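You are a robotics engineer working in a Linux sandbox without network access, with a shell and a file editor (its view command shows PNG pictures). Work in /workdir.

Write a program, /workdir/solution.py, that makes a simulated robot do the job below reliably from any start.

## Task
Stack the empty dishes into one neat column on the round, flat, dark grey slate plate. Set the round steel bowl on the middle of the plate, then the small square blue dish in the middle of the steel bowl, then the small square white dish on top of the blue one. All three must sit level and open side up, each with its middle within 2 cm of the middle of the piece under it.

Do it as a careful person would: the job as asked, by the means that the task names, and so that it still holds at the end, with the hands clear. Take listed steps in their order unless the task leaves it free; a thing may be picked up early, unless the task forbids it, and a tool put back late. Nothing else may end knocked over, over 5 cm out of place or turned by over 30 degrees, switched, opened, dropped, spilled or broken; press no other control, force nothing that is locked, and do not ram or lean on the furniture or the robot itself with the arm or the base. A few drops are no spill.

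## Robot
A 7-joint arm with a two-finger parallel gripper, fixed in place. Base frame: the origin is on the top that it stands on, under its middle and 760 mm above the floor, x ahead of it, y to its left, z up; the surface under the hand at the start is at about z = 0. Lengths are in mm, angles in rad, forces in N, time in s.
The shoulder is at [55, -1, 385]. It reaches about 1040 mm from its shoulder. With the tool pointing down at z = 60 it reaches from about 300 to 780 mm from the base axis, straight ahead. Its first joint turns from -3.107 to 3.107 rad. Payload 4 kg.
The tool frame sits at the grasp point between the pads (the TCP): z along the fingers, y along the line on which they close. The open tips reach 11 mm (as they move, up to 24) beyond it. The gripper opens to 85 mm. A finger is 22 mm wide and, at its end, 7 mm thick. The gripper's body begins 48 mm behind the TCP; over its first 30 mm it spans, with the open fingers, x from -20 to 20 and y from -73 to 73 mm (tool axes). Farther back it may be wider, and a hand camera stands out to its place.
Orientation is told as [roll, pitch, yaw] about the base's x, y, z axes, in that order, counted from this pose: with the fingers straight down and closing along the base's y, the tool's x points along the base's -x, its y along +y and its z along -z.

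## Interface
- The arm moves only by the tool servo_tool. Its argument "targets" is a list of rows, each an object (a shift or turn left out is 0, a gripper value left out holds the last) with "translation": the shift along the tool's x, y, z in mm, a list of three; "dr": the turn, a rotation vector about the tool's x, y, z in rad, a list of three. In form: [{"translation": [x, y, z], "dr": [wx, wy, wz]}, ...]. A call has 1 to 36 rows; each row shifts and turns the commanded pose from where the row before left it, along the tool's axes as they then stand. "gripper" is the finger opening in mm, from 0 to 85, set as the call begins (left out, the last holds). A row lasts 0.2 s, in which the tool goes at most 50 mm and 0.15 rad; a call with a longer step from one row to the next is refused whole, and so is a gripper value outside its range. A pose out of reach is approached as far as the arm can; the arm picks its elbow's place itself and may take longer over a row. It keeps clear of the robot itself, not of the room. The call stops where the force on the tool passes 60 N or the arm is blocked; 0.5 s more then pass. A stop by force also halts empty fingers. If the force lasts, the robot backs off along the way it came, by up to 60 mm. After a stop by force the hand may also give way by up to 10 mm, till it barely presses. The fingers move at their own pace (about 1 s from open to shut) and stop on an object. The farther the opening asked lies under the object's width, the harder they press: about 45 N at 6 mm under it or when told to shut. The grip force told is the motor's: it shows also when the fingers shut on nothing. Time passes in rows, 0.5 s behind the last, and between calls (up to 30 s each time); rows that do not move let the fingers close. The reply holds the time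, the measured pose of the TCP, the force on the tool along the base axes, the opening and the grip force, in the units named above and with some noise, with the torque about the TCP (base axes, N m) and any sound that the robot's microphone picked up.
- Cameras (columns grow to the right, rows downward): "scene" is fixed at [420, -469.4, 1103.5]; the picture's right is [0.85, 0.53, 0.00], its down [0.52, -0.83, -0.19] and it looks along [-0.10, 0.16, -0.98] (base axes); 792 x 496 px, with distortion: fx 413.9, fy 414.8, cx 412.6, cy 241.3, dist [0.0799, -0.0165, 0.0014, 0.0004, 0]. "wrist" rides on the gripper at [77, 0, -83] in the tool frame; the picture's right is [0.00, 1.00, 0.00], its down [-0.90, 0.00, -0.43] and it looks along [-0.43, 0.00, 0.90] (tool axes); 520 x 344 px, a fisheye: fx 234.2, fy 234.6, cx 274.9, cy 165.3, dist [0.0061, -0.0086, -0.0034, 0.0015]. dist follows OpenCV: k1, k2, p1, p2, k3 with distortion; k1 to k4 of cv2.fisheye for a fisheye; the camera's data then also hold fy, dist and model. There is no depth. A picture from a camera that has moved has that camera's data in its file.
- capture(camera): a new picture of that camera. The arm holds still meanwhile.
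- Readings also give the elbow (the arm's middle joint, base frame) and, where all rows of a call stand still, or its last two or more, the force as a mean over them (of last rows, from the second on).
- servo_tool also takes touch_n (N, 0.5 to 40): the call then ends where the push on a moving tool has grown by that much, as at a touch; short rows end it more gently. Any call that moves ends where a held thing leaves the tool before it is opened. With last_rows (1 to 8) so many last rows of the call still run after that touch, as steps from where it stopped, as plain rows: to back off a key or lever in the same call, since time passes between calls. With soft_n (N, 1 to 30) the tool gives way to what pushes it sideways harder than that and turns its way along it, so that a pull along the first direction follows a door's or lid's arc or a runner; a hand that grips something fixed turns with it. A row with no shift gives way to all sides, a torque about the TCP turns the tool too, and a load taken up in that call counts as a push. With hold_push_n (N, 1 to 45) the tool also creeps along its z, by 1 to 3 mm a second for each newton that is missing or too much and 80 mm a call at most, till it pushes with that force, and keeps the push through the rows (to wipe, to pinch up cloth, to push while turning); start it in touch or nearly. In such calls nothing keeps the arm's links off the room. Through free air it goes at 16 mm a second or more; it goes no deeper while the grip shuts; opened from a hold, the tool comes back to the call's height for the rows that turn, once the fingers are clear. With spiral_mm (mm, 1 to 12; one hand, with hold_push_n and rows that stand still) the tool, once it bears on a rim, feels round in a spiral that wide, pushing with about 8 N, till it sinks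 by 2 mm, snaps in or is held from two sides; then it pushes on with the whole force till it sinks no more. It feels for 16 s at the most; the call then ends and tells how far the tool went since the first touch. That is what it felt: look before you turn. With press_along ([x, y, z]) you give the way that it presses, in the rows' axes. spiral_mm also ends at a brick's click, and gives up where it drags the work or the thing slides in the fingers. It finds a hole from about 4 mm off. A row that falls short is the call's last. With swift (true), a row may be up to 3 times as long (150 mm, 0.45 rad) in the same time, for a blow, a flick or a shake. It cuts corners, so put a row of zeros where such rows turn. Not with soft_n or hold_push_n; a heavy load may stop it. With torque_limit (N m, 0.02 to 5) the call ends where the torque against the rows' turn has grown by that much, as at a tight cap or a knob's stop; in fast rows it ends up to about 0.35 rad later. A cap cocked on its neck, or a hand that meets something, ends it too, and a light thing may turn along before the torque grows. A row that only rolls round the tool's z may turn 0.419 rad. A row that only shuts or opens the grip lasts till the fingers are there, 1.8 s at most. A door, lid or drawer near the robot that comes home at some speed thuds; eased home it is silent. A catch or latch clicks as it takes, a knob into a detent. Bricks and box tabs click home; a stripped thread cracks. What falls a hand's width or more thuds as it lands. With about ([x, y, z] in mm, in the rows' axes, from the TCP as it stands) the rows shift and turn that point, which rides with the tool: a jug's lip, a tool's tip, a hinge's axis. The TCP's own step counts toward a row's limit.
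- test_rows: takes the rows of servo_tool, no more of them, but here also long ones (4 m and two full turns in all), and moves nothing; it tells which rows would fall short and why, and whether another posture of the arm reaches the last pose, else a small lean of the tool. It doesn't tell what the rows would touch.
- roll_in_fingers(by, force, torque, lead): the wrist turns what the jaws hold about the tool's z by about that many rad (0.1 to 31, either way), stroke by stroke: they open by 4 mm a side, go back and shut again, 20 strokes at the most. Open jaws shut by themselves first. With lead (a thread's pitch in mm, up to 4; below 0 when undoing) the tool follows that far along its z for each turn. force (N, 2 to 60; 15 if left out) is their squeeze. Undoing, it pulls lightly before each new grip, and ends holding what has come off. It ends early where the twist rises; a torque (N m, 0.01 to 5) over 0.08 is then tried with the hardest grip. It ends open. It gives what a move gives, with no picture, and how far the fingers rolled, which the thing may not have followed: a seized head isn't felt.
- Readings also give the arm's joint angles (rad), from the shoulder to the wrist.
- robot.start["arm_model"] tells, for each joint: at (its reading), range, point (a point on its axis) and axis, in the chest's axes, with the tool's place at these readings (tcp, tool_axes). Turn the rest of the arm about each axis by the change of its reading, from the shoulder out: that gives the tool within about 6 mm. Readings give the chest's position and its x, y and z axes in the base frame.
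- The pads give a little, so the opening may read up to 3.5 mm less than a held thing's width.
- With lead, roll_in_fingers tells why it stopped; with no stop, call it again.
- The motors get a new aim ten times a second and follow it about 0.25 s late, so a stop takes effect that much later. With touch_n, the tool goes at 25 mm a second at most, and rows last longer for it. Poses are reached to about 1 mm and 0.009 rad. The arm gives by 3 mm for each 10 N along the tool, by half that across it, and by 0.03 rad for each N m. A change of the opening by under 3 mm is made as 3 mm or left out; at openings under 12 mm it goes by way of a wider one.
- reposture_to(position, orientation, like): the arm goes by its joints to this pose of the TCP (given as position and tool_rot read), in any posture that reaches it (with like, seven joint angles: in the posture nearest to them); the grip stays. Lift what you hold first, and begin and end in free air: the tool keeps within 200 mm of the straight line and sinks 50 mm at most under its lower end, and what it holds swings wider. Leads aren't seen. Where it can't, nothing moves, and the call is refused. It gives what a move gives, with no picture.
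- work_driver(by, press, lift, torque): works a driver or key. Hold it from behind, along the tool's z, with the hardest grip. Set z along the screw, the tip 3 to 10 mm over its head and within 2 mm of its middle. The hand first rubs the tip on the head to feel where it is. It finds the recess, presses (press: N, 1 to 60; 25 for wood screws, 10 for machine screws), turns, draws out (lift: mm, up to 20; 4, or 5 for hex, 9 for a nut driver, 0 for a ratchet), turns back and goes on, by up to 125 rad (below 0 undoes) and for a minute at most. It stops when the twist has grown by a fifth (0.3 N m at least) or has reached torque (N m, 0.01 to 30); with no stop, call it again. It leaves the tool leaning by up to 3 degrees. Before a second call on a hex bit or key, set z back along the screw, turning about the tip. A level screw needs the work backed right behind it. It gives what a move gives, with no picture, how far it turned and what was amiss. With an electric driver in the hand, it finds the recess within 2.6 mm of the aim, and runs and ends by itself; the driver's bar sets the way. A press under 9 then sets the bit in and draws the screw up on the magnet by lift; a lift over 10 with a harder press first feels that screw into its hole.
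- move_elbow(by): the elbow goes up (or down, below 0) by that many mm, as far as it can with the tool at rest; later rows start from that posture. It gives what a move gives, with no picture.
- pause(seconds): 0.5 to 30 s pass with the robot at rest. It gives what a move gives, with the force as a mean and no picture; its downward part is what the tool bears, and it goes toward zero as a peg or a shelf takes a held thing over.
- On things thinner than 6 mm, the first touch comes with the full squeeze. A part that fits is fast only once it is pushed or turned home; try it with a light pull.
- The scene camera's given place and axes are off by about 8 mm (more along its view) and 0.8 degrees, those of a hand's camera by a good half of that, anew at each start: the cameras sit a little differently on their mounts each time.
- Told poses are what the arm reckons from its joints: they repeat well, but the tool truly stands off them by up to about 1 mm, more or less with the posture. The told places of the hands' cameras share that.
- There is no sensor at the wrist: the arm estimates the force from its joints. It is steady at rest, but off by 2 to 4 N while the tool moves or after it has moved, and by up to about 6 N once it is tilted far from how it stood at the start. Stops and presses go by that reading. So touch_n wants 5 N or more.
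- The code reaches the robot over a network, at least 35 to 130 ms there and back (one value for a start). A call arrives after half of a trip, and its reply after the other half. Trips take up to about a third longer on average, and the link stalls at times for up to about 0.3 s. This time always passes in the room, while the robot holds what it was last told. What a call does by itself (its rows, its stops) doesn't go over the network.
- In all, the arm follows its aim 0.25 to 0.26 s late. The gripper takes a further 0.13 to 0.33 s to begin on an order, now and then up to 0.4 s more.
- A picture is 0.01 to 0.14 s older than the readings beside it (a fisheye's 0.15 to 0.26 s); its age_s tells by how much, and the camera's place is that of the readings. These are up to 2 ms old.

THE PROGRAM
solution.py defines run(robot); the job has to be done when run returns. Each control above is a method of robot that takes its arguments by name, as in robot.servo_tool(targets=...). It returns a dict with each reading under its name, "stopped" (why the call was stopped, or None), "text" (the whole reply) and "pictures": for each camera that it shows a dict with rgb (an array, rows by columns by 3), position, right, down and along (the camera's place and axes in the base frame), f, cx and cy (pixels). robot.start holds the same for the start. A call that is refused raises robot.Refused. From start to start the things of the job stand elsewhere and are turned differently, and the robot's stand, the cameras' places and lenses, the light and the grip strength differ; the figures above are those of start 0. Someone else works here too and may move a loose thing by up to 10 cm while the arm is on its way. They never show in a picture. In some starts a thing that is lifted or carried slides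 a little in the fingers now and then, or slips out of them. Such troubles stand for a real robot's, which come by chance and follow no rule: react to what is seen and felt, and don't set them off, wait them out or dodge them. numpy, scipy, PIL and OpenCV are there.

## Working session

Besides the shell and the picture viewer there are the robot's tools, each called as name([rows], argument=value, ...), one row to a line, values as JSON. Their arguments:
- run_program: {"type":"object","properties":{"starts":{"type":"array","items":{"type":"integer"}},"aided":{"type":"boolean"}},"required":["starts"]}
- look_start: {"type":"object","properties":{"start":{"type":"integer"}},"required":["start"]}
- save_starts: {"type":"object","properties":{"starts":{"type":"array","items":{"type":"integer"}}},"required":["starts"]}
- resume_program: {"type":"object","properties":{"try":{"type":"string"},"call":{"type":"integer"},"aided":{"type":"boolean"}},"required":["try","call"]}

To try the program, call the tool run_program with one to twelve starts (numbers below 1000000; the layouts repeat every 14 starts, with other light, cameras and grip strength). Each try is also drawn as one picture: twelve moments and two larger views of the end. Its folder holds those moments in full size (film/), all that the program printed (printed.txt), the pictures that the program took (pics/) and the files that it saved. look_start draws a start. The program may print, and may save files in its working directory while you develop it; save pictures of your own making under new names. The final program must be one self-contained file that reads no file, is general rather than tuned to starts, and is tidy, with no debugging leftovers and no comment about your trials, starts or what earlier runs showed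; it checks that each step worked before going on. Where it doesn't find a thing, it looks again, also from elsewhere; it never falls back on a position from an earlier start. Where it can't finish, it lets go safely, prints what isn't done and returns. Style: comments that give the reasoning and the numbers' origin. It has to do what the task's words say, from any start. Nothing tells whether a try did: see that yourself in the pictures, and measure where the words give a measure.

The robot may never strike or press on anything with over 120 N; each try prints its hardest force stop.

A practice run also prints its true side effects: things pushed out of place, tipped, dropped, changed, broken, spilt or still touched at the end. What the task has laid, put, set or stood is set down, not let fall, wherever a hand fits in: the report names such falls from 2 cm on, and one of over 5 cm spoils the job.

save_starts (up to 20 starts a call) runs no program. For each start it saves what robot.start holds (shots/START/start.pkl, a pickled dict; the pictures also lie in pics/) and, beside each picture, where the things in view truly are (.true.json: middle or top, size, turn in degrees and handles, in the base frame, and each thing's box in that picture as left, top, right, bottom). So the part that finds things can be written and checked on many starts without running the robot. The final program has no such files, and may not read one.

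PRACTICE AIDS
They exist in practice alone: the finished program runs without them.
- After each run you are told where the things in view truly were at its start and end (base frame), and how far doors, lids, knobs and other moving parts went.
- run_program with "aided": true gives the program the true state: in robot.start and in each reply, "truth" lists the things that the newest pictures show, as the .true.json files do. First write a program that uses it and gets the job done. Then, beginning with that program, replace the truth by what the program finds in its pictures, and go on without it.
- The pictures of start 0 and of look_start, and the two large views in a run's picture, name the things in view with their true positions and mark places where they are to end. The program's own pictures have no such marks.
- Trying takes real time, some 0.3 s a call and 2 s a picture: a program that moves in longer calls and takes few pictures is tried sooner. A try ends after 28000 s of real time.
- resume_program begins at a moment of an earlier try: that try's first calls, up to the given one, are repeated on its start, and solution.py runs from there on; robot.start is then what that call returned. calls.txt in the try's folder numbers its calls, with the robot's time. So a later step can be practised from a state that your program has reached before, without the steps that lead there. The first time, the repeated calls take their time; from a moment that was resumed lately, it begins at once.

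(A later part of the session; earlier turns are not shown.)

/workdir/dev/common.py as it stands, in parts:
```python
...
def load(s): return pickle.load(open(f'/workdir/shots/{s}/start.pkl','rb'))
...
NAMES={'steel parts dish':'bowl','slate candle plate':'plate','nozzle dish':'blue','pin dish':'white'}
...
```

run_program(starts=[2,3,5,6,8,9], aided=true)

```text
start 2: the program ran to its end; ended at 104 s after 97 calls; force stops 0; side effects: none; picture: runs/011_start2/film.png
truly, at the start (base frame, mm): steel parts dish middle [639.0, -552.0, 21.0], turned -111.0 degrees; slate candle plate middle [468.0, -400.0, 3.0], turned -83.0 degrees; nozzle dish middle [141.0, -243.0, 7.0], turned 173.0 degrees; parts dish top [639.0, -552.0, 14.0], turned -111.0 degrees; pin dish middle [339.0, -266.0, 7.0], turned 36.0 degrees
truly, at the end (base frame, mm): steel parts dish middle [468.0, -400.0, 27.0], turned -142.0 degrees; slate candle plate middle [468.0, -400.0, 3.0], turned -83.0 degrees; nozzle dish middle [469.0, -401.0, 27.0], turned -159.0 degrees; parts dish top [468.0, -400.0, 20.0], turned -142.0 degrees; pin dish middle [470.0, -400.0, 41.0], turned 21.0 degrees; kraft notebook middle [278.0, -636.0, 4.0], turned 52.0 degrees; gift voucher middle [344.0, -756.0, 1.0], its own corners [[371.0, -735.0, 2.0], [333.0, -720.0, 1.0], [315.0, -769.0, 1.0], [358.0, -800.0, 1.0]], 100% lying open; gift voucher middle [349.0, -758.0, 0.0], its own corners [[375.0, -736.0, 1.0], [335.0, -722.0, 1.0], [320.0, -772.0, 0.0], [368.0, -803.0, 1.0]], 100% lying open
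truly, parts that move: spark wheel turns from 0 (shut) to 360 (open) degrees: 0 at the start, 0 to 0 on the way, 0 at the end; torch button slides from 0 (shut) to 2 (open) mm: -0 at the start, -0 to -0 on the way, -0 at the end; kitchen scale tare button slides from 0 (shut) to 2 (open) mm: -0 at the start, -0 to -0 on the way, -0 at the end; dial turns from 0 (shut) to 355 (open) degrees: 0 at the start, 0 to 0 on the way, 0 at the end; ultrasonic bath timer knob turns from 0 (shut) to 270 (open) degrees: 0 at the start, 0 to 0 on the way, 0 at the end; ultrasonic bath power button slides from 0 (shut) to 2 (open) mm: -0 at the start, -0 to -0 on the way, -0 at the end; spark wheel turns from 0 (shut) to 360 (open) degrees: 0 at the start, 0 to 0 on the way, 0 at the end; spark wheel turns from 0 (shut) to 360 (open) degrees: 0 at the start, 0 to 0 on the way, 0 at the end
ommanded pose is now the measured one 0.0 [ 240.1 -304.4  101. ]
   MOVED blue [ 140. -242.   12.] [ 206. -273.    0.] 0
{'bowl': {'name': 'steel parts dish', 'centre': [468.0, -400.0, 27.0], 'size': [150.0, 146.0, 42.0], 'yaw': -142.0, 'tilt': 0, 'foot_top_z': [6.0, 48.0]}, 'plate': {'name': 'slate candle plate', 'centre': [468.0, -400.0, 3.0], 'size': [150.0, 150.0, 6.0], 'yaw': -83.0, 'tilt': 0, 'foot_top_z': [0.0, 6.0]}, 'blue': {'name': 'nozzle dish', 'centre': [206.0, -273.0, 7.0], 'size': [80.0, 80.0, 14.0], 'yaw': -159.0, 'tilt': 0, 'foot_top_z': [0.0, 14.0]}, 'white': {'name': 'pin dish', 'centre': [339.0, -266.0, 7.0], 'size': [80.0, 80.0, 14.0], 'yaw': 36.0, 'tilt': 0, 'foot_top_z': [0.0, 14.0]}}
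  pick blue cost 2.09 [  0. -10.] 1 [-1.21  0.62 -0.    2.06  0.    0.63  0.  ]
  in 0.44420492100844083 [-1.3   0.9  -0.13  2.12  0.33  0.31 -0.31]
  gap 4.1
  lifted 4.1 {'name': 'nozzle dish', 'centre': [206.0, -273.0, 18.0], 'size': [80.0, 80.0, 14.0], 'yaw': -159.0, 'tilt': 0, 'foot_top_z': [11.0, 25.0]} expected [ 205.85 -272.73   11.53]
  carry cost 1.47 [-0.98  1.14 -0.23  1.19  0.18  1.   -0.45] z 70.0
  over 4.1 [-0.99  1.05 -0.26  1.2   0.19  1.08 -0.46] {'name': 'nozzle dish', 'centre': [468.0, -400.0, 77.0], 'size': [80.0, 80.0, 14.0], 'yaw': -159.0, 'tilt': 1, 'foot_top_z': [69.0, 84.0]} expected [ 467.79 -400.23   69.96]
  down 5.382437393988045 4.1
  after {'name': 'nozzle dish', 'centre': [469.0, -401.0, 27.0], 'size': [80.0, 80.0, 14.0], 'yaw': -159.0, 'tilt': 0, 'foot_top_z': [20.0, 34.0]}
  pick white cost 1.28 [180.   0.] 1 [-0.86  0.61 -0.    2.07  0.    0.46 -0.08]
  in 1.2855600831524059 [-0.92  0.89 -0.09  2.08  0.4   0.19 -0.46]
  gap 4.1
  lifted 4.1 {'name': 'pin dish', 'centre': [339.0, -266.0, 19.0], 'size': [80.0, 80.0, 14.0], 'yaw': 36.0, 'tilt': 1, 'foot_top_z': [11.0, 26.0]} expected [ 339.14 -266.11   12.37]
  carry cost 0.91 [-0.94  1.01 -0.18  1.43  0.23  0.72 -0.53] z 70.0
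  over 4.1 [-0.95  0.95 -0.2   1.43  0.23  0.78 -0.53] {'name': 'pin dish', 'centre': [468.0, -399.0, 69.0], 'size': [80.0, 80.0, 14.0], 'yaw': 21.0, 'tilt': 4, 'foot_top_z': [59.0, 79.0]} expected [ 469.   -399.8    69.72]
  down 5.411173950557897 4.1
  after {'name': 'pin dish', 'centre': [470.0, -400.0, 41.0], 'size': [80.0, 80.0, 14.0], 'yaw': 21.0, 'tilt': 0, 'foot_top_z': [34.0, 48.0]}
END bowl [468.0, -400.0, 27.0] -142.0 0
END plate [468.0, -400.0, 3.0] -83.0 0
END blue [469.0, -401.0, 27.0] -159.0 0
END white [470.0, -400.0, 41.0] 21.0 0

start 3: the program ran to its end; ended at 130 s after 114 calls; force stops 0; side effects: none; picture: runs/011_start3/film.png
truly, at the start (base frame, mm): steel parts dish middle [123.0, -175.0, 21.0], turned -130.0 degrees; slate candle plate middle [256.0, -372.0, 3.0], turned -33.0 degrees; nozzle dish middle [601.0, -512.0, 7.0], turned -83.0 degrees; parts dish top [123.0, -175.0, 14.0], turned -130.0 degrees; pin dish middle [434.0, -597.0, 7.0], turned -94.0 degrees; kraft notebook middle [429.0, -71.0, 4.0], turned -128.0 degrees; pocket lighter middle [521.0, -2.0, 7.0], turned 51.0 degrees; pocket lighter middle [597.0, -74.0, 7.0], turned 33.0 degrees; can cap middle [520.0, 96.0, 18.0], turned -45.0 degrees; dial middle [700.0, -148.0, 48.0], turned to 0.0 degrees (shut 0.0, open 355.0); gift voucher middle [363.0, 49.0, 1.0], its own corners [[336.0, 28.0, 2.0], [375.0, 13.0, 1.0], [392.0, 62.0, 1.0], [349.0, 93.0, 1.0]], 100% lying open; gift voucher middle [358.0, 51.0, 0.0], its own corners [[332.0, 29.0, 1.0], [373.0, 15.0, 1.0], [387.0, 65.0, 0.0], [339.0, 96.0, 1.0]], 100% lying open; jar of beads middle [436.0, 153.0, 25.0], turned -45.0 degrees; kitchen timer middle [700.0, -148.0, 17.0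], turned -45.0 degrees; parking ticket middle [382.0, 111.0, 1.0], its own corners [[348.0, 116.0, 2.0], [385.0, 76.0, 1.0], [413.0, 107.0, 1.0], [379.0, 146.0, 2.0]], 100% lying open; torch tail cap middle [270.0, 178.0, 112.0], turned -135.0 degrees
truly, at the end (base frame, mm): steel parts dish middle [254.0, -369.0, 27.0], turned -101.0 degrees; slate candle plate middle [256.0, -372.0, 3.0], turned -33.0 degrees; nozzle dish middle [254.0, -371.0, 27.0], turned -129.0 degrees; parts dish top [254.0, -369.0, 20.0], turned -101.0 degrees; pin dish middle [254.0, -371.0, 41.0], turned -128.0 degrees; kraft notebook middle [429.0, -71.0, 4.0], turned -128.0 degrees
truly, parts that move: dial turns from 0 (shut) to 355 (open) degrees: 0 at the start, 0 to 0 on the way, 0 at the end; ring box lid turns from 0 (shut) to 100 (open) degrees: -0 at the start, -0 to -0 on the way, -0 at the end; kitchen scale tare button slides from 0 (shut) to 2 (open) mm: -0 at the start, -0 to -0 on the way, -0 at the end; ultrasonic bath timer knob turns from 0 (shut) to 270 (open) degrees: 0 at the start, 0 to 0 on the way, 0 at the end; ultrasonic bath power button slides from 0 (shut) to 2 (open) mm: -0 at the start, -0 to -0 on the way, -0 at the end
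: 'nozzle dish', 'centre': [256.0, -373.0, 27.0], 'size': [80.0, 80.0, 14.0], 'yaw': -128.0, 'tilt': 0, 'foot_top_z': [20.0, 34.0]}, 'white': {'name': 'pin dish', 'centre': [436.0, -570.0, 7.0], 'size': [80.0, 80.0, 14.0], 'yaw': -89.0, 'tilt': 0, 'foot_top_z': [0.0, 14.0]}}
  pick white cost 1.33 [180.   0.] -1 [-0.96  1.07 -0.    0.96  0.    1.12  0.98]
  in 1.212587066792515 [-1.09  1.26 -0.34  0.96  0.39  0.97  0.77]
  gap 4.0
  lifted 4.0 {'name': 'pin dish', 'centre': [436.0, -571.0, 17.0], 'size': [80.0, 80.0, 14.0], 'yaw': -89.0, 'tilt': 1, 'foot_top_z': [10.0, 25.0]} expected [ 436.49 -570.1    11.39]
  carry cost 0.95 [-1.09  0.83 -0.13  2.    0.28  0.33  0.08] z 70.0
TROUBLE stopped in row 14: the held thing left the tool; the commanded pose is now the measured one 0.0 [ 307.8 -381.6  100.3]
   MOVED white [ 436. -571.   10.] [ 317. -464.    3.] 5
{'bowl': {'name': 'steel parts dish', 'centre': [256.0, -372.0, 27.0], 'size': [150.0, 146.0, 42.0], 'yaw': -100.0, 'tilt': 0, 'foot_top_z': [6.0, 48.0]}, 'plate': {'name': 'slate candle plate', 'centre': [256.0, -372.0, 3.0], 'size': [150.0, 150.0, 6.0], 'yaw': -33.0, 'tilt': 0, 'foot_top_z': [0.0, 6.0]}, 'blue': {'name': 'nozzle dish', 'centre': [256.0, -373.0, 27.0], 'size': [80.0, 80.0, 14.0], 'yaw': -128.0, 'tilt': 0, 'foot_top_z': [20.0, 34.0]}, 'white': {'name': 'pin dish', 'centre': [317.0, -464.0, 10.0], 'size': [80.0, 80.0, 14.0], 'yaw': -153.0, 'tilt': 5, 'foot_top_z': [0.0, 20.0]}}
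  pick white cost 1.28 [180.   0.] -1 [-1.    0.82 -0.    1.52  0.    0.8  -0.1 ]
  in 0.4981464423003298 [-1.04  1.03 -0.08  1.53  0.12  0.59 -0.2 ]
  gap 4.0
  lifted 4.0 {'name': 'pin dish', 'centre': [316.0, -464.0, 23.0], 'size': [80.0, 80.0, 14.0], 'yaw': -153.0, 'tilt': 5, 'foot_top_z': [12.0, 33.0]} expected [ 316.49 -464.32   15.22]
  carry cost 0.94 [-1.1   0.83 -0.14  2.    0.31  0.34  0.05] z 70.0
   MOVED bowl [ 256. -372.    6.] [ 254. -369.    6.] 0
  over 4.0 [-1.12  0.74 -0.17  1.99  0.27  0.43  0.09] {'name': 'pin dish', 'centre': [256.0, -373.0, 77.0], 'size': [80.0, 80.0, 14.0], 'yaw': -128.0, 'tilt': 5, 'foot_top_z': [67.0, 88.0]} expected [ 256.52 -373.1    70.62]
  down 2.425738648267618 4.0
  after {'name': 'pin dish', 'centre': [254.0, -371.0, 41.0], 'size': [80.0, 80.0, 14.0], 'yaw': -128.0, 'tilt': 0, 'foot_top_z': [34.0, 48.0]}
END bowl [254.0, -369.0, 27.0] -101.0 0
END plate [256.0, -372.0, 3.0] -33.0 0
END blue [254.0, -371.0, 27.0] -129.0 0
END white [254.0, -371.0, 41.0] -128.0 0

start 5: the program ran to its end; ended at 108 s after 85 calls; force stops 0; side effects: none; picture: runs/011_start5/film.png
truly, at the start (base frame, mm): steel parts dish middle [662.0, 731.0, 21.0], turned -61.0 degrees; slate candle plate middle [340.0, 272.0, 3.0], turned 141.0 degrees; nozzle dish middle [199.0, 361.0, 7.0], turned -48.0 degrees; parts dish top [662.0, 731.0, 14.0], turned -61.0 degrees; pin dish middle [269.0, 124.0, 7.0], turned 109.0 degrees
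truly, at the end (base frame, mm): steel parts dish middle [339.0, 273.0, 27.0], turned 0.0 degrees; slate candle plate middle [340.0, 272.0, 3.0], turned 141.0 degrees; nozzle dish middle [339.0, 273.0, 27.0], turned -78.0 degrees; parts dish top [339.0, 273.0, 20.0], turned 0.0 degrees; pin dish middle [339.0, 273.0, 41.0], turned 102.0 degrees; kitchen scale tare button middle [268.0, -20.0, 19.0], slid to -0.0 (shut 0.0, open 2.0); kraft notebook middle [636.0, 278.0, 4.0], turned 142.0 degrees; kitchen scale middle [368.0, -42.0, 9.0], turned -135.0 degrees; dial middle [559.0, 7.0, 48.0], turned to 0.0 degrees (shut 0.0, open 355.0); pocket lighter middle [633.0, 110.0, 7.0], turned -57.0 degrees; kitchen timer middle [559.0, 7.0, 17.0], turned -135.0 degrees; pocket lighter middle [704.0, 186.0, 7.0], turned -39.0 degrees; push pin middle [650.0, 30.0, 4.0], turned -135.0 degrees
truly, parts that move: kitchen scale tare button slides from 0 (shut) to 2 (open) mm: -0 at the start, -0 to -0 on the way, -0 at the end; dial turns from 0 (shut) to 355 (open) degrees: 0 at the start, 0 to 0 on the way, 0 at the end; ultrasonic bath timer knob turns from 0 (shut) to 270 (open) degrees: 0 at the start, 0 to 0 on the way, 0 at the end; ring box lid turns from 0 (shut) to 100 (open) degrees: -0 at the start, -0 to -0 on the way, -0 at the end; gas lever slides from 0 (shut) to 3 (open) mm: -0 at the start, -0 to -0 on the way, -0 at the end; spark wheel turns from 0 (shut) to 360 (open) degrees: 0 at the start, 0 to 0 on the way, 0 at the end; desk fan speed dial turns from 0 (shut) to 120 (open) degrees: 0 at the start, 0 to 0 on the way, 0 at the end; ultrasonic bath power button slides from 0 (shut) to 2 (open) mm: -0 at the start, -0 to -0 on the way, -0 at the end
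arts dish', 'centre': [661.0, 730.0, 36.0], 'size': [150.0, 146.0, 42.0], 'yaw': -60.0, 'tilt': 2, 'foot_top_z': [11.0, 60.0]} expected [661.95 730.73  12.26]
  carry cost 0.94 [-0.39  1.28 -0.85  1.95  0.7   0.32  0.49] z 36.0
  over 4.5 [-0.41  1.25 -0.91  1.98  0.7   0.35  0.45] {'name': 'steel parts dish', 'centre': [339.0, 273.0, 57.0], 'size': [150.0, 146.0, 42.0], 'yaw': 0.0, 'tilt': 2, 'foot_top_z': [31.0, 82.0]} expected [338.38 274.84  33.48]
  down -0.7299991821631897 3.8
  after {'name': 'steel parts dish', 'centre': [339.0, 273.0, 27.0], 'size': [150.0, 146.0, 42.0], 'yaw': 0.0, 'tilt': 0, 'foot_top_z': [6.0, 48.0]}
  pick blue cost 1.87 [180.   0.] -1 [ 1.28  0.64 -0.    1.99  0.    0.52 -0.55]
   reposture [ 0.79  0.78 -0.73  1.97  0.8   0.71 -1.29] [ 1.28  0.64 -0.    1.99  0.    0.52 -0.55]
  in 0.3949551146565508 [ 1.29  0.9   0.    2.    0.01  0.24 -0.56]
  gap 3.8
  lifted 3.8 {'name': 'nozzle dish', 'centre': [199.0, 360.0, 18.0], 'size': [80.0, 80.0, 14.0], 'yaw': -48.0, 'tilt': 0, 'foot_top_z': [11.0, 25.0]} expected [199.41 360.68  11.46]
  carry cost 1.50 [ 0.88  0.86  0.04  1.98 -0.11  0.3  -0.53] z 70.0
  over 3.8 [ 0.89  0.74  0.06  1.98 -0.1   0.42 -0.54] {'name': 'nozzle dish', 'centre': [339.0, 273.0, 77.0], 'size': [80.0, 80.0, 14.0], 'yaw': -78.0, 'tilt': 1, 'foot_top_z': [69.0, 84.0]} expected [339.24 273.71  69.85]
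  down 1.204024567343998 3.8
  after {'name': 'nozzle dish', 'centre': [339.0, 273.0, 27.0], 'size': [80.0, 80.0, 14.0], 'yaw': -78.0, 'tilt': 0, 'foot_top_z': [20.0, 34.0]}
  pick white cost 2.36 [180. -20.] 1 [ 0.35  0.67 -0.    2.06 -0.01  0.76 -0.02]
  in 0.27392906275551304 [ 0.36  0.93  0.    2.17 -0.02  0.39 -0.01]
  gap 3.8
  lifted 3.8 {'name': 'pin dish', 'centre': [270.0, 124.0, 19.0], 'size': [80.0, 80.0, 14.0], 'yaw': 109.0, 'tilt': 0, 'foot_top_z': [12.0, 27.0]} expected [269.35 124.44  12.19]
  carry cost 0.90 [ 0.56  0.92 -0.02  1.76 -0.15  0.79 -0.25] z 70.0
  over 3.8 [ 0.56  0.84 -0.02  1.77 -0.14  0.86 -0.26] {'name': 'pin dish', 'centre': [339.0, 272.0, 77.0], 'size': [80.0, 80.0, 14.0], 'yaw': 102.0, 'tilt': 0, 'foot_top_z': [70.0, 84.0]} expected [338.45 272.15  70.  ]
  down -0.19469631116830133 3.8
  after {'name': 'pin dish', 'centre': [339.0, 273.0, 41.0], 'size': [80.0, 80.0, 14.0], 'yaw': 102.0, 'tilt': 0, 'foot_top_z': [34.0, 48.0]}
END bowl [339.0, 273.0, 27.0] 0.0 0
END plate [340.0, 272.0, 3.0] 141.0 0
END blue [339.0, 273.0, 27.0] -78.0 0
END white [339.0, 273.0, 41.0] 102.0 0

start 6: the program ran to its end; ended at 103 s after 83 calls; force stops 0; side effects: none; picture: runs/011_start6/film.png
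truly, at the start (base frame, mm): steel parts dish middle [934.0, -10.0, 21.0], turned -28.0 degrees; slate candle plate middle [595.0, 46.0, 3.0], turned 11.0 degrees; nozzle dish middle [370.0, -81.0, 7.0], turned 140.0 degrees; parts dish top [934.0, -10.0, 14.0], turned -28.0 degrees; pin dish middle [367.0, 69.0, 7.0], turned -39.0 degrees
truly, at the end (base frame, mm): steel parts dish middle [594.0, 48.0, 27.0], turned 6.0 degrees; slate candle plate middle [595.0, 46.0, 3.0], turned 11.0 degrees; nozzle dish middle [595.0, 48.0, 27.0], turned 155.0 degrees; parts dish top [594.0, 48.0, 20.0], turned 6.0 degrees; pin dish middle [595.0, 48.0, 41.0], turned -25.0 degrees; kraft notebook middle [646.0, -253.0, 4.0], turned 97.0 degrees; gift voucher middle [778.0, -292.0, 1.0], its own corners [[782.0, -258.0, 2.0], [744.0, -275.0, 1.0], [767.0, -322.0, 1.0], [819.0, -313.0, 1.0]], 100% lying open; gift voucher middle [783.0, -289.0, 0.0], its own corners [[786.0, -255.0, 1.0], [747.0, -275.0, 1.0], [772.0, -320.0, 0.0], [828.0, -308.0, 1.0]], 100% lying open
truly, parts that move: spark wheel turns from 0 (shut) to 360 (open) degrees: 0 at the start, 0 to 0 on the way, 0 at the end; ring box lid turns from 0 (shut) to 100 (open) degrees: -0 at the start, -0 to -0 on the way, -0 at the end; dial turns from 0 (shut) to 355 (open) degrees: 0 at the start, 0 to 0 on the way, 0 at the end; kitchen scale tare button slides from 0 (shut) to 2 (open) mm: -0 at the start, -0 to -0 on the way, -0 at the end; ultrasonic bath timer knob turns from 0 (shut) to 270 (open) degrees: 0 at the start, 0 to 0 on the way, 0 at the end
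0.17  0.82 -1.08]
  gap 4.4
  lifted 4.4 {'name': 'steel parts dish', 'centre': [933.0, -7.0, 34.0], 'size': [150.0, 146.0, 42.0], 'yaw': -25.0, 'tilt': 1, 'foot_top_z': [12.0, 57.0]} expected [933.21 -10.06  11.43]
  carry cost 0.35 [-0.48  0.99 -0.39  1.93  0.    0.09 -0.46] z 36.0
  over 4.4 [-0.49  0.92 -0.41  1.94 -0.    0.14 -0.49] {'name': 'steel parts dish', 'centre': [594.0, 48.0, 57.0], 'size': [150.0, 146.0, 42.0], 'yaw': 5.0, 'tilt': 1, 'foot_top_z': [35.0, 79.0]} expected [595.78  46.39  35.7 ]
  down -0.3415832458829442 4.4
   MOVED bowl [597.28  44.39   6.  ] [594.  48.   6.] 0
  after {'name': 'steel parts dish', 'centre': [594.0, 48.0, 27.0], 'size': [150.0, 146.0, 42.0], 'yaw': 6.0, 'tilt': 0, 'foot_top_z': [6.0, 48.0]}
  pick blue cost 2.02 [270. -10.] -1 [-0.28  0.65 -0.04  1.99 -0.08  0.66 -0.38]
  in 0.4603497621532546 [-0.34  0.92 -0.15  2.05  0.13  0.35 -0.58]
  gap 4.0
  lifted 4.0 {'name': 'nozzle dish', 'centre': [370.0, -81.0, 20.0], 'size': [80.0, 80.0, 14.0], 'yaw': 140.0, 'tilt': 0, 'foot_top_z': [13.0, 27.0]} expected [369.93 -81.29  12.45]
  carry cost 1.47 [-0.03  1.13 -0.25  1.21  0.17  0.97 -0.64] z 70.0
  over 4.0 [-0.03  1.04 -0.25  1.22  0.15  1.04 -0.65] {'name': 'nozzle dish', 'centre': [593.0, 49.0, 77.0], 'size': [80.0, 80.0, 14.0], 'yaw': 155.0, 'tilt': 0, 'foot_top_z': [70.0, 85.0]} expected [593.36  49.31  69.95]
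  down 0.5138996582166779 4.0
  after {'name': 'nozzle dish', 'centre': [595.0, 48.0, 27.0], 'size': [80.0, 80.0, 14.0], 'yaw': 155.0, 'tilt': 0, 'foot_top_z': [20.0, 34.0]}
  pick white cost 1.58 [ 90. -10.] -1 [ 0.07  0.64 -0.08  2.03 -0.14  0.6  -0.7 ]
  in 0.5843023823425194 [ 0.04  0.92 -0.17  2.07  0.03  0.28 -0.86]
  gap 4.0
  lifted 4.0 {'name': 'pin dish', 'centre': [367.0, 69.0, 20.0], 'size': [80.0, 80.0, 14.0], 'yaw': -39.0, 'tilt': 0, 'foot_top_z': [12.0, 27.0]} expected [366.89  69.28  11.92]
  carry cost 0.97 [-0.01  1.1  -0.21  1.21  0.12  0.99 -0.61] z 70.0
  over 4.0 [-0.02  1.04 -0.23  1.22  0.12  1.04 -0.61] {'name': 'pin dish', 'centre': [595.0, 49.0, 77.0], 'size': [80.0, 80.0, 14.0], 'yaw': -25.0, 'tilt': 0, 'foot_top_z': [70.0, 84.0]} expected [594.84  48.62  69.47]
  down -0.6377831341210705 4.0
  after {'name': 'pin dish', 'centre': [595.0, 48.0, 41.0], 'size': [80.0, 80.0, 14.0], 'yaw': -25.0, 'tilt': 0, 'foot_top_z': [34.0, 48.0]}
END bowl [594.0, 48.0, 27.0] 6.0 0
END plate [595.0, 46.0, 3.0] 11.0 0
END blue [595.0, 48.0, 27.0] 155.0 0
END white [595.0, 48.0, 41.0] -25.0 0

start 8: the program ran to its end; ended at 99 s after 83 calls; force stops 0; side effects: none; picture: runs/011_start8/film.png
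truly, at the start (base frame, mm): steel parts dish middle [644.0, -588.0, 21.0], turned 64.0 degrees; slate candle plate middle [432.0, -407.0, 3.0], turned -11.0 degrees; nozzle dish middle [135.0, -309.0, 7.0], turned 130.0 degrees; parts dish top [644.0, -588.0, 14.0], turned 64.0 degrees; pin dish middle [238.0, -185.0, 7.0], turned 22.0 degrees; dial middle [7.0, -559.0, 48.0], turned to 0.0 degrees (shut 0.0, open 355.0); bath lid middle [-168.0, -606.0, 196.0], turned 135.0 degrees; kitchen timer middle [7.0, -559.0, 17.0], turned 135.0 degrees; ultrasonic bath timer knob middle [-123.0, -514.0, 32.0], turned to 0.0 degrees (shut 0.0, open 270.0); kitchen scale middle [-42.0, -368.0, 9.0], turned 135.0 degrees; ultrasonic bath middle [-168.0, -606.0, 90.0], turned 135.0 degrees; ultrasonic bath power button middle [-171.0, -475.0, 26.0], slid to -0.0 (shut 0.0, open 2.0); pocket lighter middle [110.0, -633.0, 7.0], turned -147.0 degrees; push pin middle [30.0, -650.0, 4.0], turned 135.0 degrees; kitchen scale tare button middle [-21.0, -268.0, 19.0], slid to -0.0 (shut 0.0, open 2.0); push pin middle [1.0, -678.0, 4.0], turned 135.0 degrees
truly, at the end (base frame, mm): steel parts dish middle [433.0, -408.0, 27.0], turned 51.0 degrees; slate candle plate middle [432.0, -407.0, 3.0], turned -11.0 degrees; nozzle dish middle [434.0, -408.0, 27.0], turned 160.0 degrees; parts dish top [433.0, -408.0, 20.0], turned 51.0 degrees; pin dish middle [434.0, -409.0, 41.0], turned -20.0 degrees; kraft notebook middle [278.0, -636.0, 4.0], turned 52.0 degrees; gift voucher middle [344.0, -756.0, 1.0], its own corners [[371.0, -735.0, 2.0], [332.0, -720.0, 1.0], [315.0, -769.0, 1.0], [358.0, -800.0, 1.0]], 100% lying open; gift voucher middle [349.0, -758.0, 0.0], its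 own corners [[375.0, -736.0, 1.0], [335.0, -722.0, 1.0], [320.0, -772.0, 0.0], [368.0, -803.0, 1.0]], 100% lying open; pocket lighter middle [186.0, -704.0, 7.0], turned -129.0 degrees; pocket lighter middle [110.0, -633.0, 7.0], turned -147.0 degrees
truly, parts that move: dial turns from 0 (shut) to 355 (open) degrees: 0 at the start, 0 to 0 on the way, 0 at the end; ultrasonic bath timer knob turns from 0 (shut) to 270 (open) degrees: 0 at the start, 0 to 0 on the way, 0 at the end; ultrasonic bath power button slides from 0 (shut) to 2 (open) mm: -0 at the start, -0 to -0 on the way, -0 at the end; kitchen scale tare button slides from 0 (shut) to 2 (open) mm: -0 at the start, -0 to -0 on the way, -0 at the end; torch button slides from 0 (shut) to 2 (open) mm: -0 at the start, -0 to -0 on the way, -0 at the end; spark wheel turns from 0 (shut) to 360 (open) degrees: 0 at the start, 0 to 0 on the way, 0 at the end
e': 'steel parts dish', 'centre': [647.0, -587.0, 33.0], 'size': [150.0, 146.0, 42.0], 'yaw': 66.0, 'tilt': 1, 'foot_top_z': [11.0, 56.0]} expected [ 644.3  -587.93   11.99]
  carry cost 0.33 [-0.31  0.96  0.37  1.94  0.02  0.07  0.55] z 36.0
  over 4.4 [-0.3   0.89  0.39  1.96  0.06  0.12  0.54] {'name': 'steel parts dish', 'centre': [435.0, -407.0, 57.0], 'size': [150.0, 146.0, 42.0], 'yaw': 51.0, 'tilt': 1, 'foot_top_z': [35.0, 80.0]} expected [ 433.03 -407.05   36.04]
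  down 0.30326681326369176 4.4
   MOVED bowl [ 429.66 -407.56    6.  ] [ 433. -408.    6.] 0
  after {'name': 'steel parts dish', 'centre': [433.0, -408.0, 27.0], 'size': [150.0, 146.0, 42.0], 'yaw': 51.0, 'tilt': 0, 'foot_top_z': [6.0, 48.0]}
  pick blue cost 2.03 [ 90. -10.] 1 [-1.31  0.65  0.04  2.    0.09  0.66  0.39]
  in 3.88721745160165 [-1.18  0.9   0.24  2.07 -0.29  0.36  0.76]
  gap 3.9
  lifted 3.9 {'name': 'nozzle dish', 'centre': [135.0, -309.0, 15.0], 'size': [80.0, 80.0, 14.0], 'yaw': 130.0, 'tilt': 1, 'foot_top_z': [7.0, 22.0]} expected [ 134.84 -308.74   11.62]
  carry cost 1.47 [-0.74  1.15  0.23  1.14 -0.15  1.02  0.59] z 70.0
  over 3.9 [-0.74  1.06  0.22  1.15 -0.12  1.1   0.58] {'name': 'nozzle dish', 'centre': [433.0, -408.0, 74.0], 'size': [80.0, 80.0, 14.0], 'yaw': 160.0, 'tilt': 0, 'foot_top_z': [66.0, 81.0]} expected [ 433.08 -407.53   70.72]
  down 4.661991149528701 3.9
  after {'name': 'nozzle dish', 'centre': [434.0, -408.0, 27.0], 'size': [80.0, 80.0, 14.0], 'yaw': 160.0, 'tilt': 0, 'foot_top_z': [20.0, 34.0]}
  pick white cost 2.31 [180. -20.] 1 [-1.06  0.68 -0.02  2.04 -0.06  0.77 -0.1 ]
  in 0.7384657853799976 [-0.88  0.93  0.2   2.16 -0.5   0.46  0.33]
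  gap 3.9
  lifted 3.9 {'name': 'pin dish', 'centre': [238.0, -185.0, 19.0], 'size': [80.0, 80.0, 14.0], 'yaw': 22.0, 'tilt': 0, 'foot_top_z': [12.0, 26.0]} expected [ 237.82 -185.51   11.68]
  carry cost 1.06 [-0.83  1.09  0.39  1.33 -0.69  1.12 -0.44] z 70.0
  over 3.9 [-0.81  1.04  0.43  1.33 -0.68  1.19 -0.45] {'name': 'pin dish', 'centre': [435.0, -406.0, 77.0], 'size': [80.0, 80.0, 14.0], 'yaw': -20.0, 'tilt': 0, 'foot_top_z': [69.0, 84.0]} expected [ 434.87 -406.56   69.33]
  down -0.29772032094565315 3.9
  after {'name': 'pin dish', 'centre': [434.0, -409.0, 41.0], 'size': [80.0, 80.0, 14.0], 'yaw': -20.0, 'tilt': 0, 'foot_top_z': [34.0, 48.0]}
END bowl [433.0, -408.0, 27.0] 51.0 0
END plate [432.0, -407.0, 3.0] -11.0 0
END blue [434.0, -408.0, 27.0] 160.0 0
END white [434.0, -409.0, 41.0] -20.0 0

start 9: the program ran to its end; ended at 102 s after 81 calls; force stops 0; side effects: none; picture: runs/011_start9/film.png
truly, at the start (base frame, mm): steel parts dish middle [664.0, -613.0, 21.0], turned 147.0 degrees; slate candle plate middle [430.0, -399.0, 3.0], turned 17.0 degrees; nozzle dish middle [206.0, -260.0, 7.0], turned 166.0 degrees; parts dish top [664.0, -613.0, 14.0], turned 147.0 degrees; pin dish middle [280.0, -133.0, 7.0], turned -158.0 degrees
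truly, at the end (base frame, mm): steel parts dish middle [429.0, -400.0, 27.0], turned 119.0 degrees; nozzle dish middle [430.0, -400.0, 27.0], turned -148.0 degrees; parts dish top [429.0, -400.0, 20.0], turned 119.0 degrees; pin dish middle [431.0, -400.0, 41.0], turned -148.0 degrees; kraft notebook middle [278.0, -636.0, 4.0], turned 52.0 degrees; gift voucher middle [344.0, -756.0, 1.0], its own corners [[371.0, -735.0, 2.0], [332.0, -720.0, 1.0], [315.0, -769.0, 1.0], [358.0, -800.0, 1.0]], 100% lying open; gift voucher middle [349.0, -758.0, 0.0], its own corners [[375.0, -736.0, 1.0], [335.0, -722.0, 1.0], [320.0, -772.0, 0.0], [368.0, -803.0, 1.0]], 100% lying open; pocket lighter middle [186.0, -704.0, 7.0], turned -129.0 degrees; pocket lighter middle [110.0, -633.0, 7.0], turned -147.0 degrees
truly, parts that move: torch button slides from 0 (shut) to 2 (open) mm: -0 at the start, -0 to -0 on the way, -0 at the end; ring box lid turns from 0 (shut) to 100 (open) degrees: -0 at the start, -0 to -0 on the way, -0 at the end; kitchen scale tare button slides from 0 (shut) to 2 (open) mm: -0 at the start, -0 to -0 on the way, -0 at the end; dial turns from 0 (shut) to 355 (open) degrees: 0 at the start, 0 to 0 on the way, 0 at the end; ultrasonic bath timer knob turns from 0 (shut) to 270 (open) degrees: 0 at the start, 0 to 0 on the way, 0 at the end; spark wheel turns from 0 (shut) to 360 (open) degrees: 0 at the start, 0 to 0 on the way, 0 at the end
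 0.4   0.78  0.98]
  gap 4.9
  lifted 4.9 {'name': 'steel parts dish', 'centre': [665.0, -612.0, 34.0], 'size': [150.0, 146.0, 42.0], 'yaw': 149.0, 'tilt': 1, 'foot_top_z': [12.0, 56.0]} expected [ 663.42 -613.17   11.59]
  carry cost 0.34 [-0.29  0.97  0.35  1.89  0.31  0.17  0.1 ] z 36.0
  over 4.9 [-0.29  0.9   0.33  1.9   0.37  0.23  0.08] {'name': 'steel parts dish', 'centre': [433.0, -399.0, 57.0], 'size': [150.0, 146.0, 42.0], 'yaw': 119.0, 'tilt': 1, 'foot_top_z': [34.0, 80.0]} expected [ 430.5  -399.51   35.73]
  down 0.2006407936300576 4.9
  after {'name': 'steel parts dish', 'centre': [429.0, -399.0, 27.0], 'size': [150.0, 146.0, 42.0], 'yaw': 119.0, 'tilt': 0, 'foot_top_z': [6.0, 48.0]}
  pick blue cost 2.12 [180. -10.] -1 [-1.18  0.62 -0.08  2.07 -0.12  0.59 -0.59]
  in 0.6108479204142324 [-1.05  0.89  0.07  2.13 -0.59  0.3  -0.15]
  gap 3.8
  lifted 3.8 {'name': 'nozzle dish', 'centre': [206.0, -261.0, 19.0], 'size': [80.0, 80.0, 14.0], 'yaw': 166.0, 'tilt': 0, 'foot_top_z': [12.0, 27.0]} expected [ 206.36 -261.03   12.04]
  carry cost 1.46 [-0.71  1.12  0.15  1.21 -0.2   1.   -0.11] z 70.0
  over 3.8 [-0.7   1.03  0.17  1.21 -0.2   1.09 -0.12] {'name': 'nozzle dish', 'centre': [428.0, -399.0, 77.0], 'size': [80.0, 80.0, 14.0], 'yaw': -149.0, 'tilt': 0, 'foot_top_z': [70.0, 85.0]} expected [ 428.1  -398.59   69.95]
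  down 1.1678163275792848 3.8
  after {'name': 'nozzle dish', 'centre': [430.0, -400.0, 27.0], 'size': [80.0, 80.0, 14.0], 'yaw': -148.0, 'tilt': 0, 'foot_top_z': [20.0, 34.0]}
  pick white cost 2.24 [180. -10.] -1 [-0.67  0.58 -0.1   2.2  -0.09  0.51 -0.53]
  in 0.4256498319409457 [-0.59  0.89 -0.05  2.26 -0.44  0.15 -0.18]
  gap 3.8
  lifted 3.8 {'name': 'pin dish', 'centre': [280.0, -133.0, 20.0], 'size': [80.0, 80.0, 14.0], 'yaw': -158.0, 'tilt': 0, 'foot_top_z': [13.0, 27.0]} expected [ 280.16 -133.4    12.27]
  carry cost 1.24 [-0.7   1.09  0.17  1.21 -0.22  1.03 -0.09] z 70.0
  over 3.8 [-0.7   1.04  0.18  1.2  -0.21  1.09 -0.1 ] {'name': 'pin dish', 'centre': [431.0, -400.0, 77.0], 'size': [80.0, 80.0, 14.0], 'yaw': -148.0, 'tilt': 0, 'foot_top_z': [70.0, 84.0]} expected [ 430.33 -399.81   69.77]
  down -0.1995794827315729 3.8
  after {'name': 'pin dish', 'centre': [431.0, -400.0, 41.0], 'size': [80.0, 80.0, 14.0], 'yaw': -148.0, 'tilt': 0, 'foot_top_z': [34.0, 48.0]}
END bowl [429.0, -400.0, 27.0] 119.0 0
END plate [430.0, -399.0, 3.0] 17.0 0
END blue [430.0, -400.0, 27.0] -148.0 0
END white [431.0, -400.0, 41.0] -148.0 0
```

```bash
cd /workdir/runs; for s in 2 3 5 6 8 9; do echo == $s; grep -E "TROUBLE|MOVED|again" 011_start$s/printed.txt | cut -c1-200; done; cut -c1-230 011_start2/printed.txt | head -24; ls 011_start3; cut -c1-150 011_start3/calls.txt | sed -n 60,90p
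```

```text
== 2
TROUBLE stopped in row 9: the held thing left the tool; the commanded pose is now the measured one 0.0 [ 240.1 -304.4  101. ]
   MOVED blue [ 140. -242.   12.] [ 206. -273.    0.] 0
== 3
TROUBLE stopped in row 6: the held thing left the tool; the commanded pose is now the measured one 0.0 [ 417.1 -534.4  100.4]
   MOVED white [ 435. -597.   12.] [ 436. -570.    0.] 0
TROUBLE stopped in row 14: the held thing left the tool; the commanded pose is now the measured one 0.0 [ 307.8 -381.6  100.3]
   MOVED white [ 436. -571.   10.] [ 317. -464.    3.] 5
   MOVED bowl [ 256. -372.    6.] [ 254. -369.    6.] 0
== 5
== 6
   MOVED bowl [597.28  44.39   6.  ] [594.  48.   6.] 0
== 8
   MOVED bowl [ 429.66 -407.56    6.  ] [ 433. -408.    6.] 0
== 9
  pick bowl cost 0.61 [210.   0.] -1 [-0.52  1.06  0.08  1.05  0.29  0.82  0.53]
  in 0.3984386715625453 [-0.71  1.31 -0.32  0.87  0.78  0.84  0.32]
  gap 5.1
  lifted 5.1 {'name': 'steel parts dish', 'centre': [637.0, -552.0, 33.0], 'size': [150.0, 146.0, 42.0], 'yaw': -111.0, 'tilt': 1, 'foot_top_z': [11.0, 55.0]} expected [ 639.13 -551.95   12.3 ]
  carry cost 0.38 [-0.5   1.04 -0.07  1.55  0.74  0.66 -0.53] z 36.0
  over 5.1 [-0.52  0.98 -0.11  1.56  0.75  0.71 -0.51] {'name': 'steel parts dish', 'centre': [466.0, -400.0, 57.0], 'size': [150.0, 146.0, 42.0], 'yaw': -141.0, 'tilt': 1, 'foot_top_z': [35.0, 80.0]} expected [ 468.1  -400.27   3
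  down -0.10294902726278998 5.1
  after {'name': 'steel parts dish', 'centre': [468.0, -400.0, 27.0], 'size': [150.0, 146.0, 42.0], 'yaw': -142.0, 'tilt': 0, 'foot_top_z': [6.0, 48.0]}
  pick blue cost 2.77 [180. -10.] -1 [-1.31  0.58 -0.08  2.2  -0.07  0.53 -0.39]
  in 0.891833250432175 [-1.31  0.9  -0.12  2.25  0.1   0.16 -0.56]
  gap 4.1
  lifted 4.1 {'name': 'nozzle dish', 'centre': [140.0, -242.0, 19.0], 'size': [80.0, 80.0, 14.0], 'yaw': 173.0, 'tilt': 0, 'foot_top_z': [12.0, 26.0]} expected [ 140.63 -242.82   11.86]
  carry cost 1.74 [-0.86  1.2  -0.24  1.04  0.17  1.09 -0.51] z 70.0
TROUBLE stopped in row 9: the held thing left the tool; the commanded pose is now the measured one 0.0 [ 240.1 -304.4  101. ]
   MOVED blue [ 140. -242.   12.] [ 206. -273.    0.] 0
{'bowl': {'name': 'steel parts dish', 'centre': [468.0, -400.0, 27.0], 'size': [150.0, 146.0, 42.0], 'yaw': -142.0, 'tilt': 0, 'foot_top_z': [6.0, 48.0]}, 'plate': {'name': 'slate candle plate', 'centre': [468.0, -400.0, 3.0], 'si
  pick blue cost 2.09 [  0. -10.] 1 [-1.21  0.62 -0.    2.06  0.    0.63  0.  ]
  in 0.44420492100844083 [-1.3   0.9  -0.13  2.12  0.33  0.31 -0.31]
  gap 4.1
  lifted 4.1 {'name': 'nozzle dish', 'centre': [206.0, -273.0, 18.0], 'size': [80.0, 80.0, 14.0], 'yaw': -159.0, 'tilt': 0, 'foot_top_z': [11.0, 25.0]} expected [ 205.85 -272.73   11.53]
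  carry cost 1.47 [-0.98  1.14 -0.23  1.19  0.18  1.   -0.45] z 70.0
  over 4.1 [-0.99  1.05 -0.26  1.2   0.19  1.08 -0.46] {'name': 'nozzle dish', 'centre': [468.0, -400.0, 77.0], 'size': [80.0, 80.0, 14.0], 'yaw': -159.0, 'tilt': 1, 'foot_top_z': [69.0, 84.0]} expected [ 467.79 -400.23   69.96]
  down 5.382437393988045 4.1
  after {'name': 'nozzle dish', 'centre': [469.0, -401.0, 27.0], 'size': [80.0, 80.0, 14.0], 'yaw': -159.0, 'tilt': 0, 'foot_top_z': [20.0, 34.0]}
calls.txt
film
film.png
pics
printed.txt
snap_01_calib.pkl
snap_02_calib.pkl
snap_03_calib.pkl
snap_04_look_bowl.pkl
snap_05_near_bowl.pkl
snap_06_lifted_bowl.pkl
snap_07_over_bowl.pkl
snap_08_spy_bowl.pkl
snap_09_scene_bowl.pkl
snap_10_low_bowl.pkl
snap_11_after_bowl.pkl
snap_12_look_blue.pkl
snap_13_near_blue.pkl
snap_14_lifted_blue.pkl
snap_15_over_blue.pkl
snap_16_spy_blue.pkl
snap_17_scene_blue.pkl
snap_18_low_blue.pkl
snap_19_after_blue.pkl
snap_20_look_white.pkl
snap_21_near_white.pkl
snap_22_lifted_white.pkl
snap_23_trouble.pkl
snap_24_trouble_back.pkl
snap_25_trouble_scene.pkl
snap_26_look_white.pkl
snap_27_near_white.pkl
snap_28_lifted_white.pkl
snap_29_trouble.pkl
snap_30_trouble_back.pkl
snap_31_trouble_scene.pkl
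snap_32_look_white.pkl
snap_33_near_white.pkl
snap_34_lifted_white.pkl
snap_35_over_white.pkl
snap_36_spy_white.pkl
snap_37_scene_white.pkl
snap_38_low_white.pkl
snap_39_after_white.pkl
snap_40_final.pkl
solution.py
60 79.6 s servo_tool
61 79.6 s capture
62 81.8 s servo_tool
63 83.3 s servo_tool
64 84.7 s servo_tool
65 84.7 s capture
66 84.8 s test_rows
67 86.6 s servo_tool
68 86.6 s capture
69 88.0 s servo_tool
70 89.9 s servo_tool
71 90.0 s capture
72 90.0 s capture
73 90.5 s test_rows
74 91.8 s servo_tool
75 91.8 s capture
76 93.4 s servo_tool
77 93.4 s capture
78 95.6 s servo_tool
79 97.1 s servo_tool
80 98.5 s servo_tool
81 98.5 s capture
82 98.6 s test_rows
83 102.0 s servo_tool
84 102.0 s capture
85 103.5 s servo_tool
86 105.5 s servo_tool
87 105.5 s capture
88 105.6 s capture
89 106.1 s test_rows
90 108.2 s servo_tool
```

View /workdir/runs/011_start3/film.png

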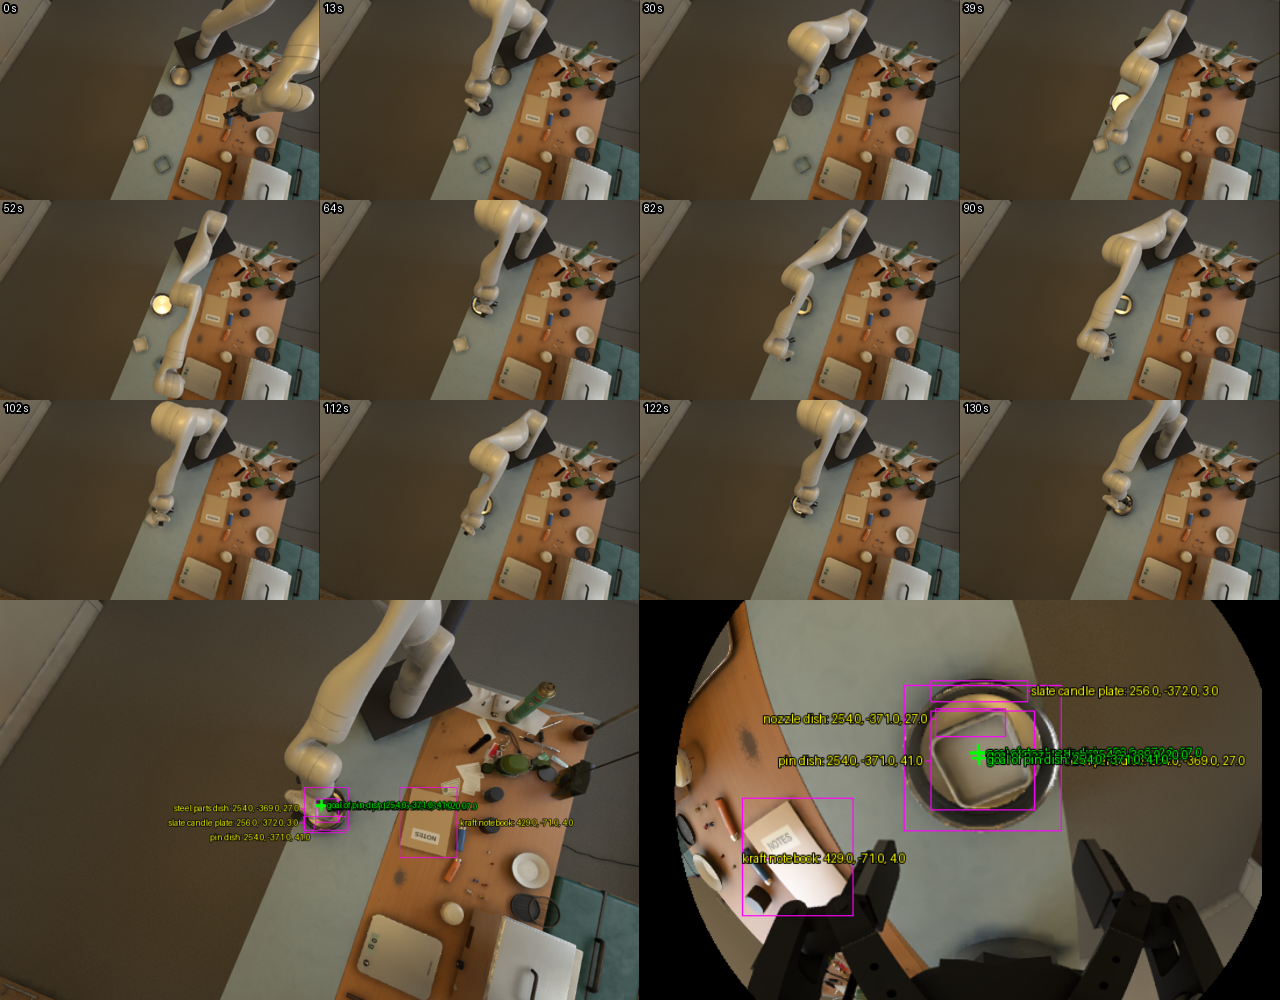

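```bash
cd /workdir/dev; cat > data.py <<'E'
import glob,pickle,os,numpy as np,cv2
from common import NAMES
def snaps(pattern='*',runs='01[01]_*'):
    for f in sorted(glob.glob(f'/workdir/runs/{runs}/snap_*{pattern}*.pkl')):
        d=pickle.load(open(f,'rb')); d['file']=f; d['run']=f.split('/')[-2]
        d['t']={NAMES[x['name']]:x for x in d['truth'] if x['name'] in NAMES}
        yield d
def sheet(ims,cols,path,scale=1):
    h=max(i.shape[0] for i in ims);w=max(i.shape[1] for i in ims)
    rows=-(-len(ims)//cols);S=np.zeros((rows*h,cols*w,3),np.uint8)
    for k,i in enumerate(ims): S[k//cols*h:k//cols*h+i.shape[0],k%cols*w:k%cols*w+i.shape[1]]=i
    if scale!=1:S=cv2.resize(S,None,fx=scale,fy=scale,interpolation=cv2.INTER_AREA if scale<1 else cv2.INTER_CUBIC)
    cv2.imwrite(path,S[...,::-1])
def label(im,t):
    im=np.ascontiguousarray(im.copy());cv2.putText(im,t,(4,14),0,0.45,(255,255,0),1);return im
E
python - <<'E'
from data import *
ims=[label(d['pic']['rgb'],os.path.basename(d['file'])[5:-4]) for d in snaps('', '011_start8') if d['pic']['model']=='fisheye' and not d['tag'].startswith('lifted')]
print(len(ims)); sheet(ims[1:21],4,'/tmp/s.png',0.85)
E
```

```text
22
```

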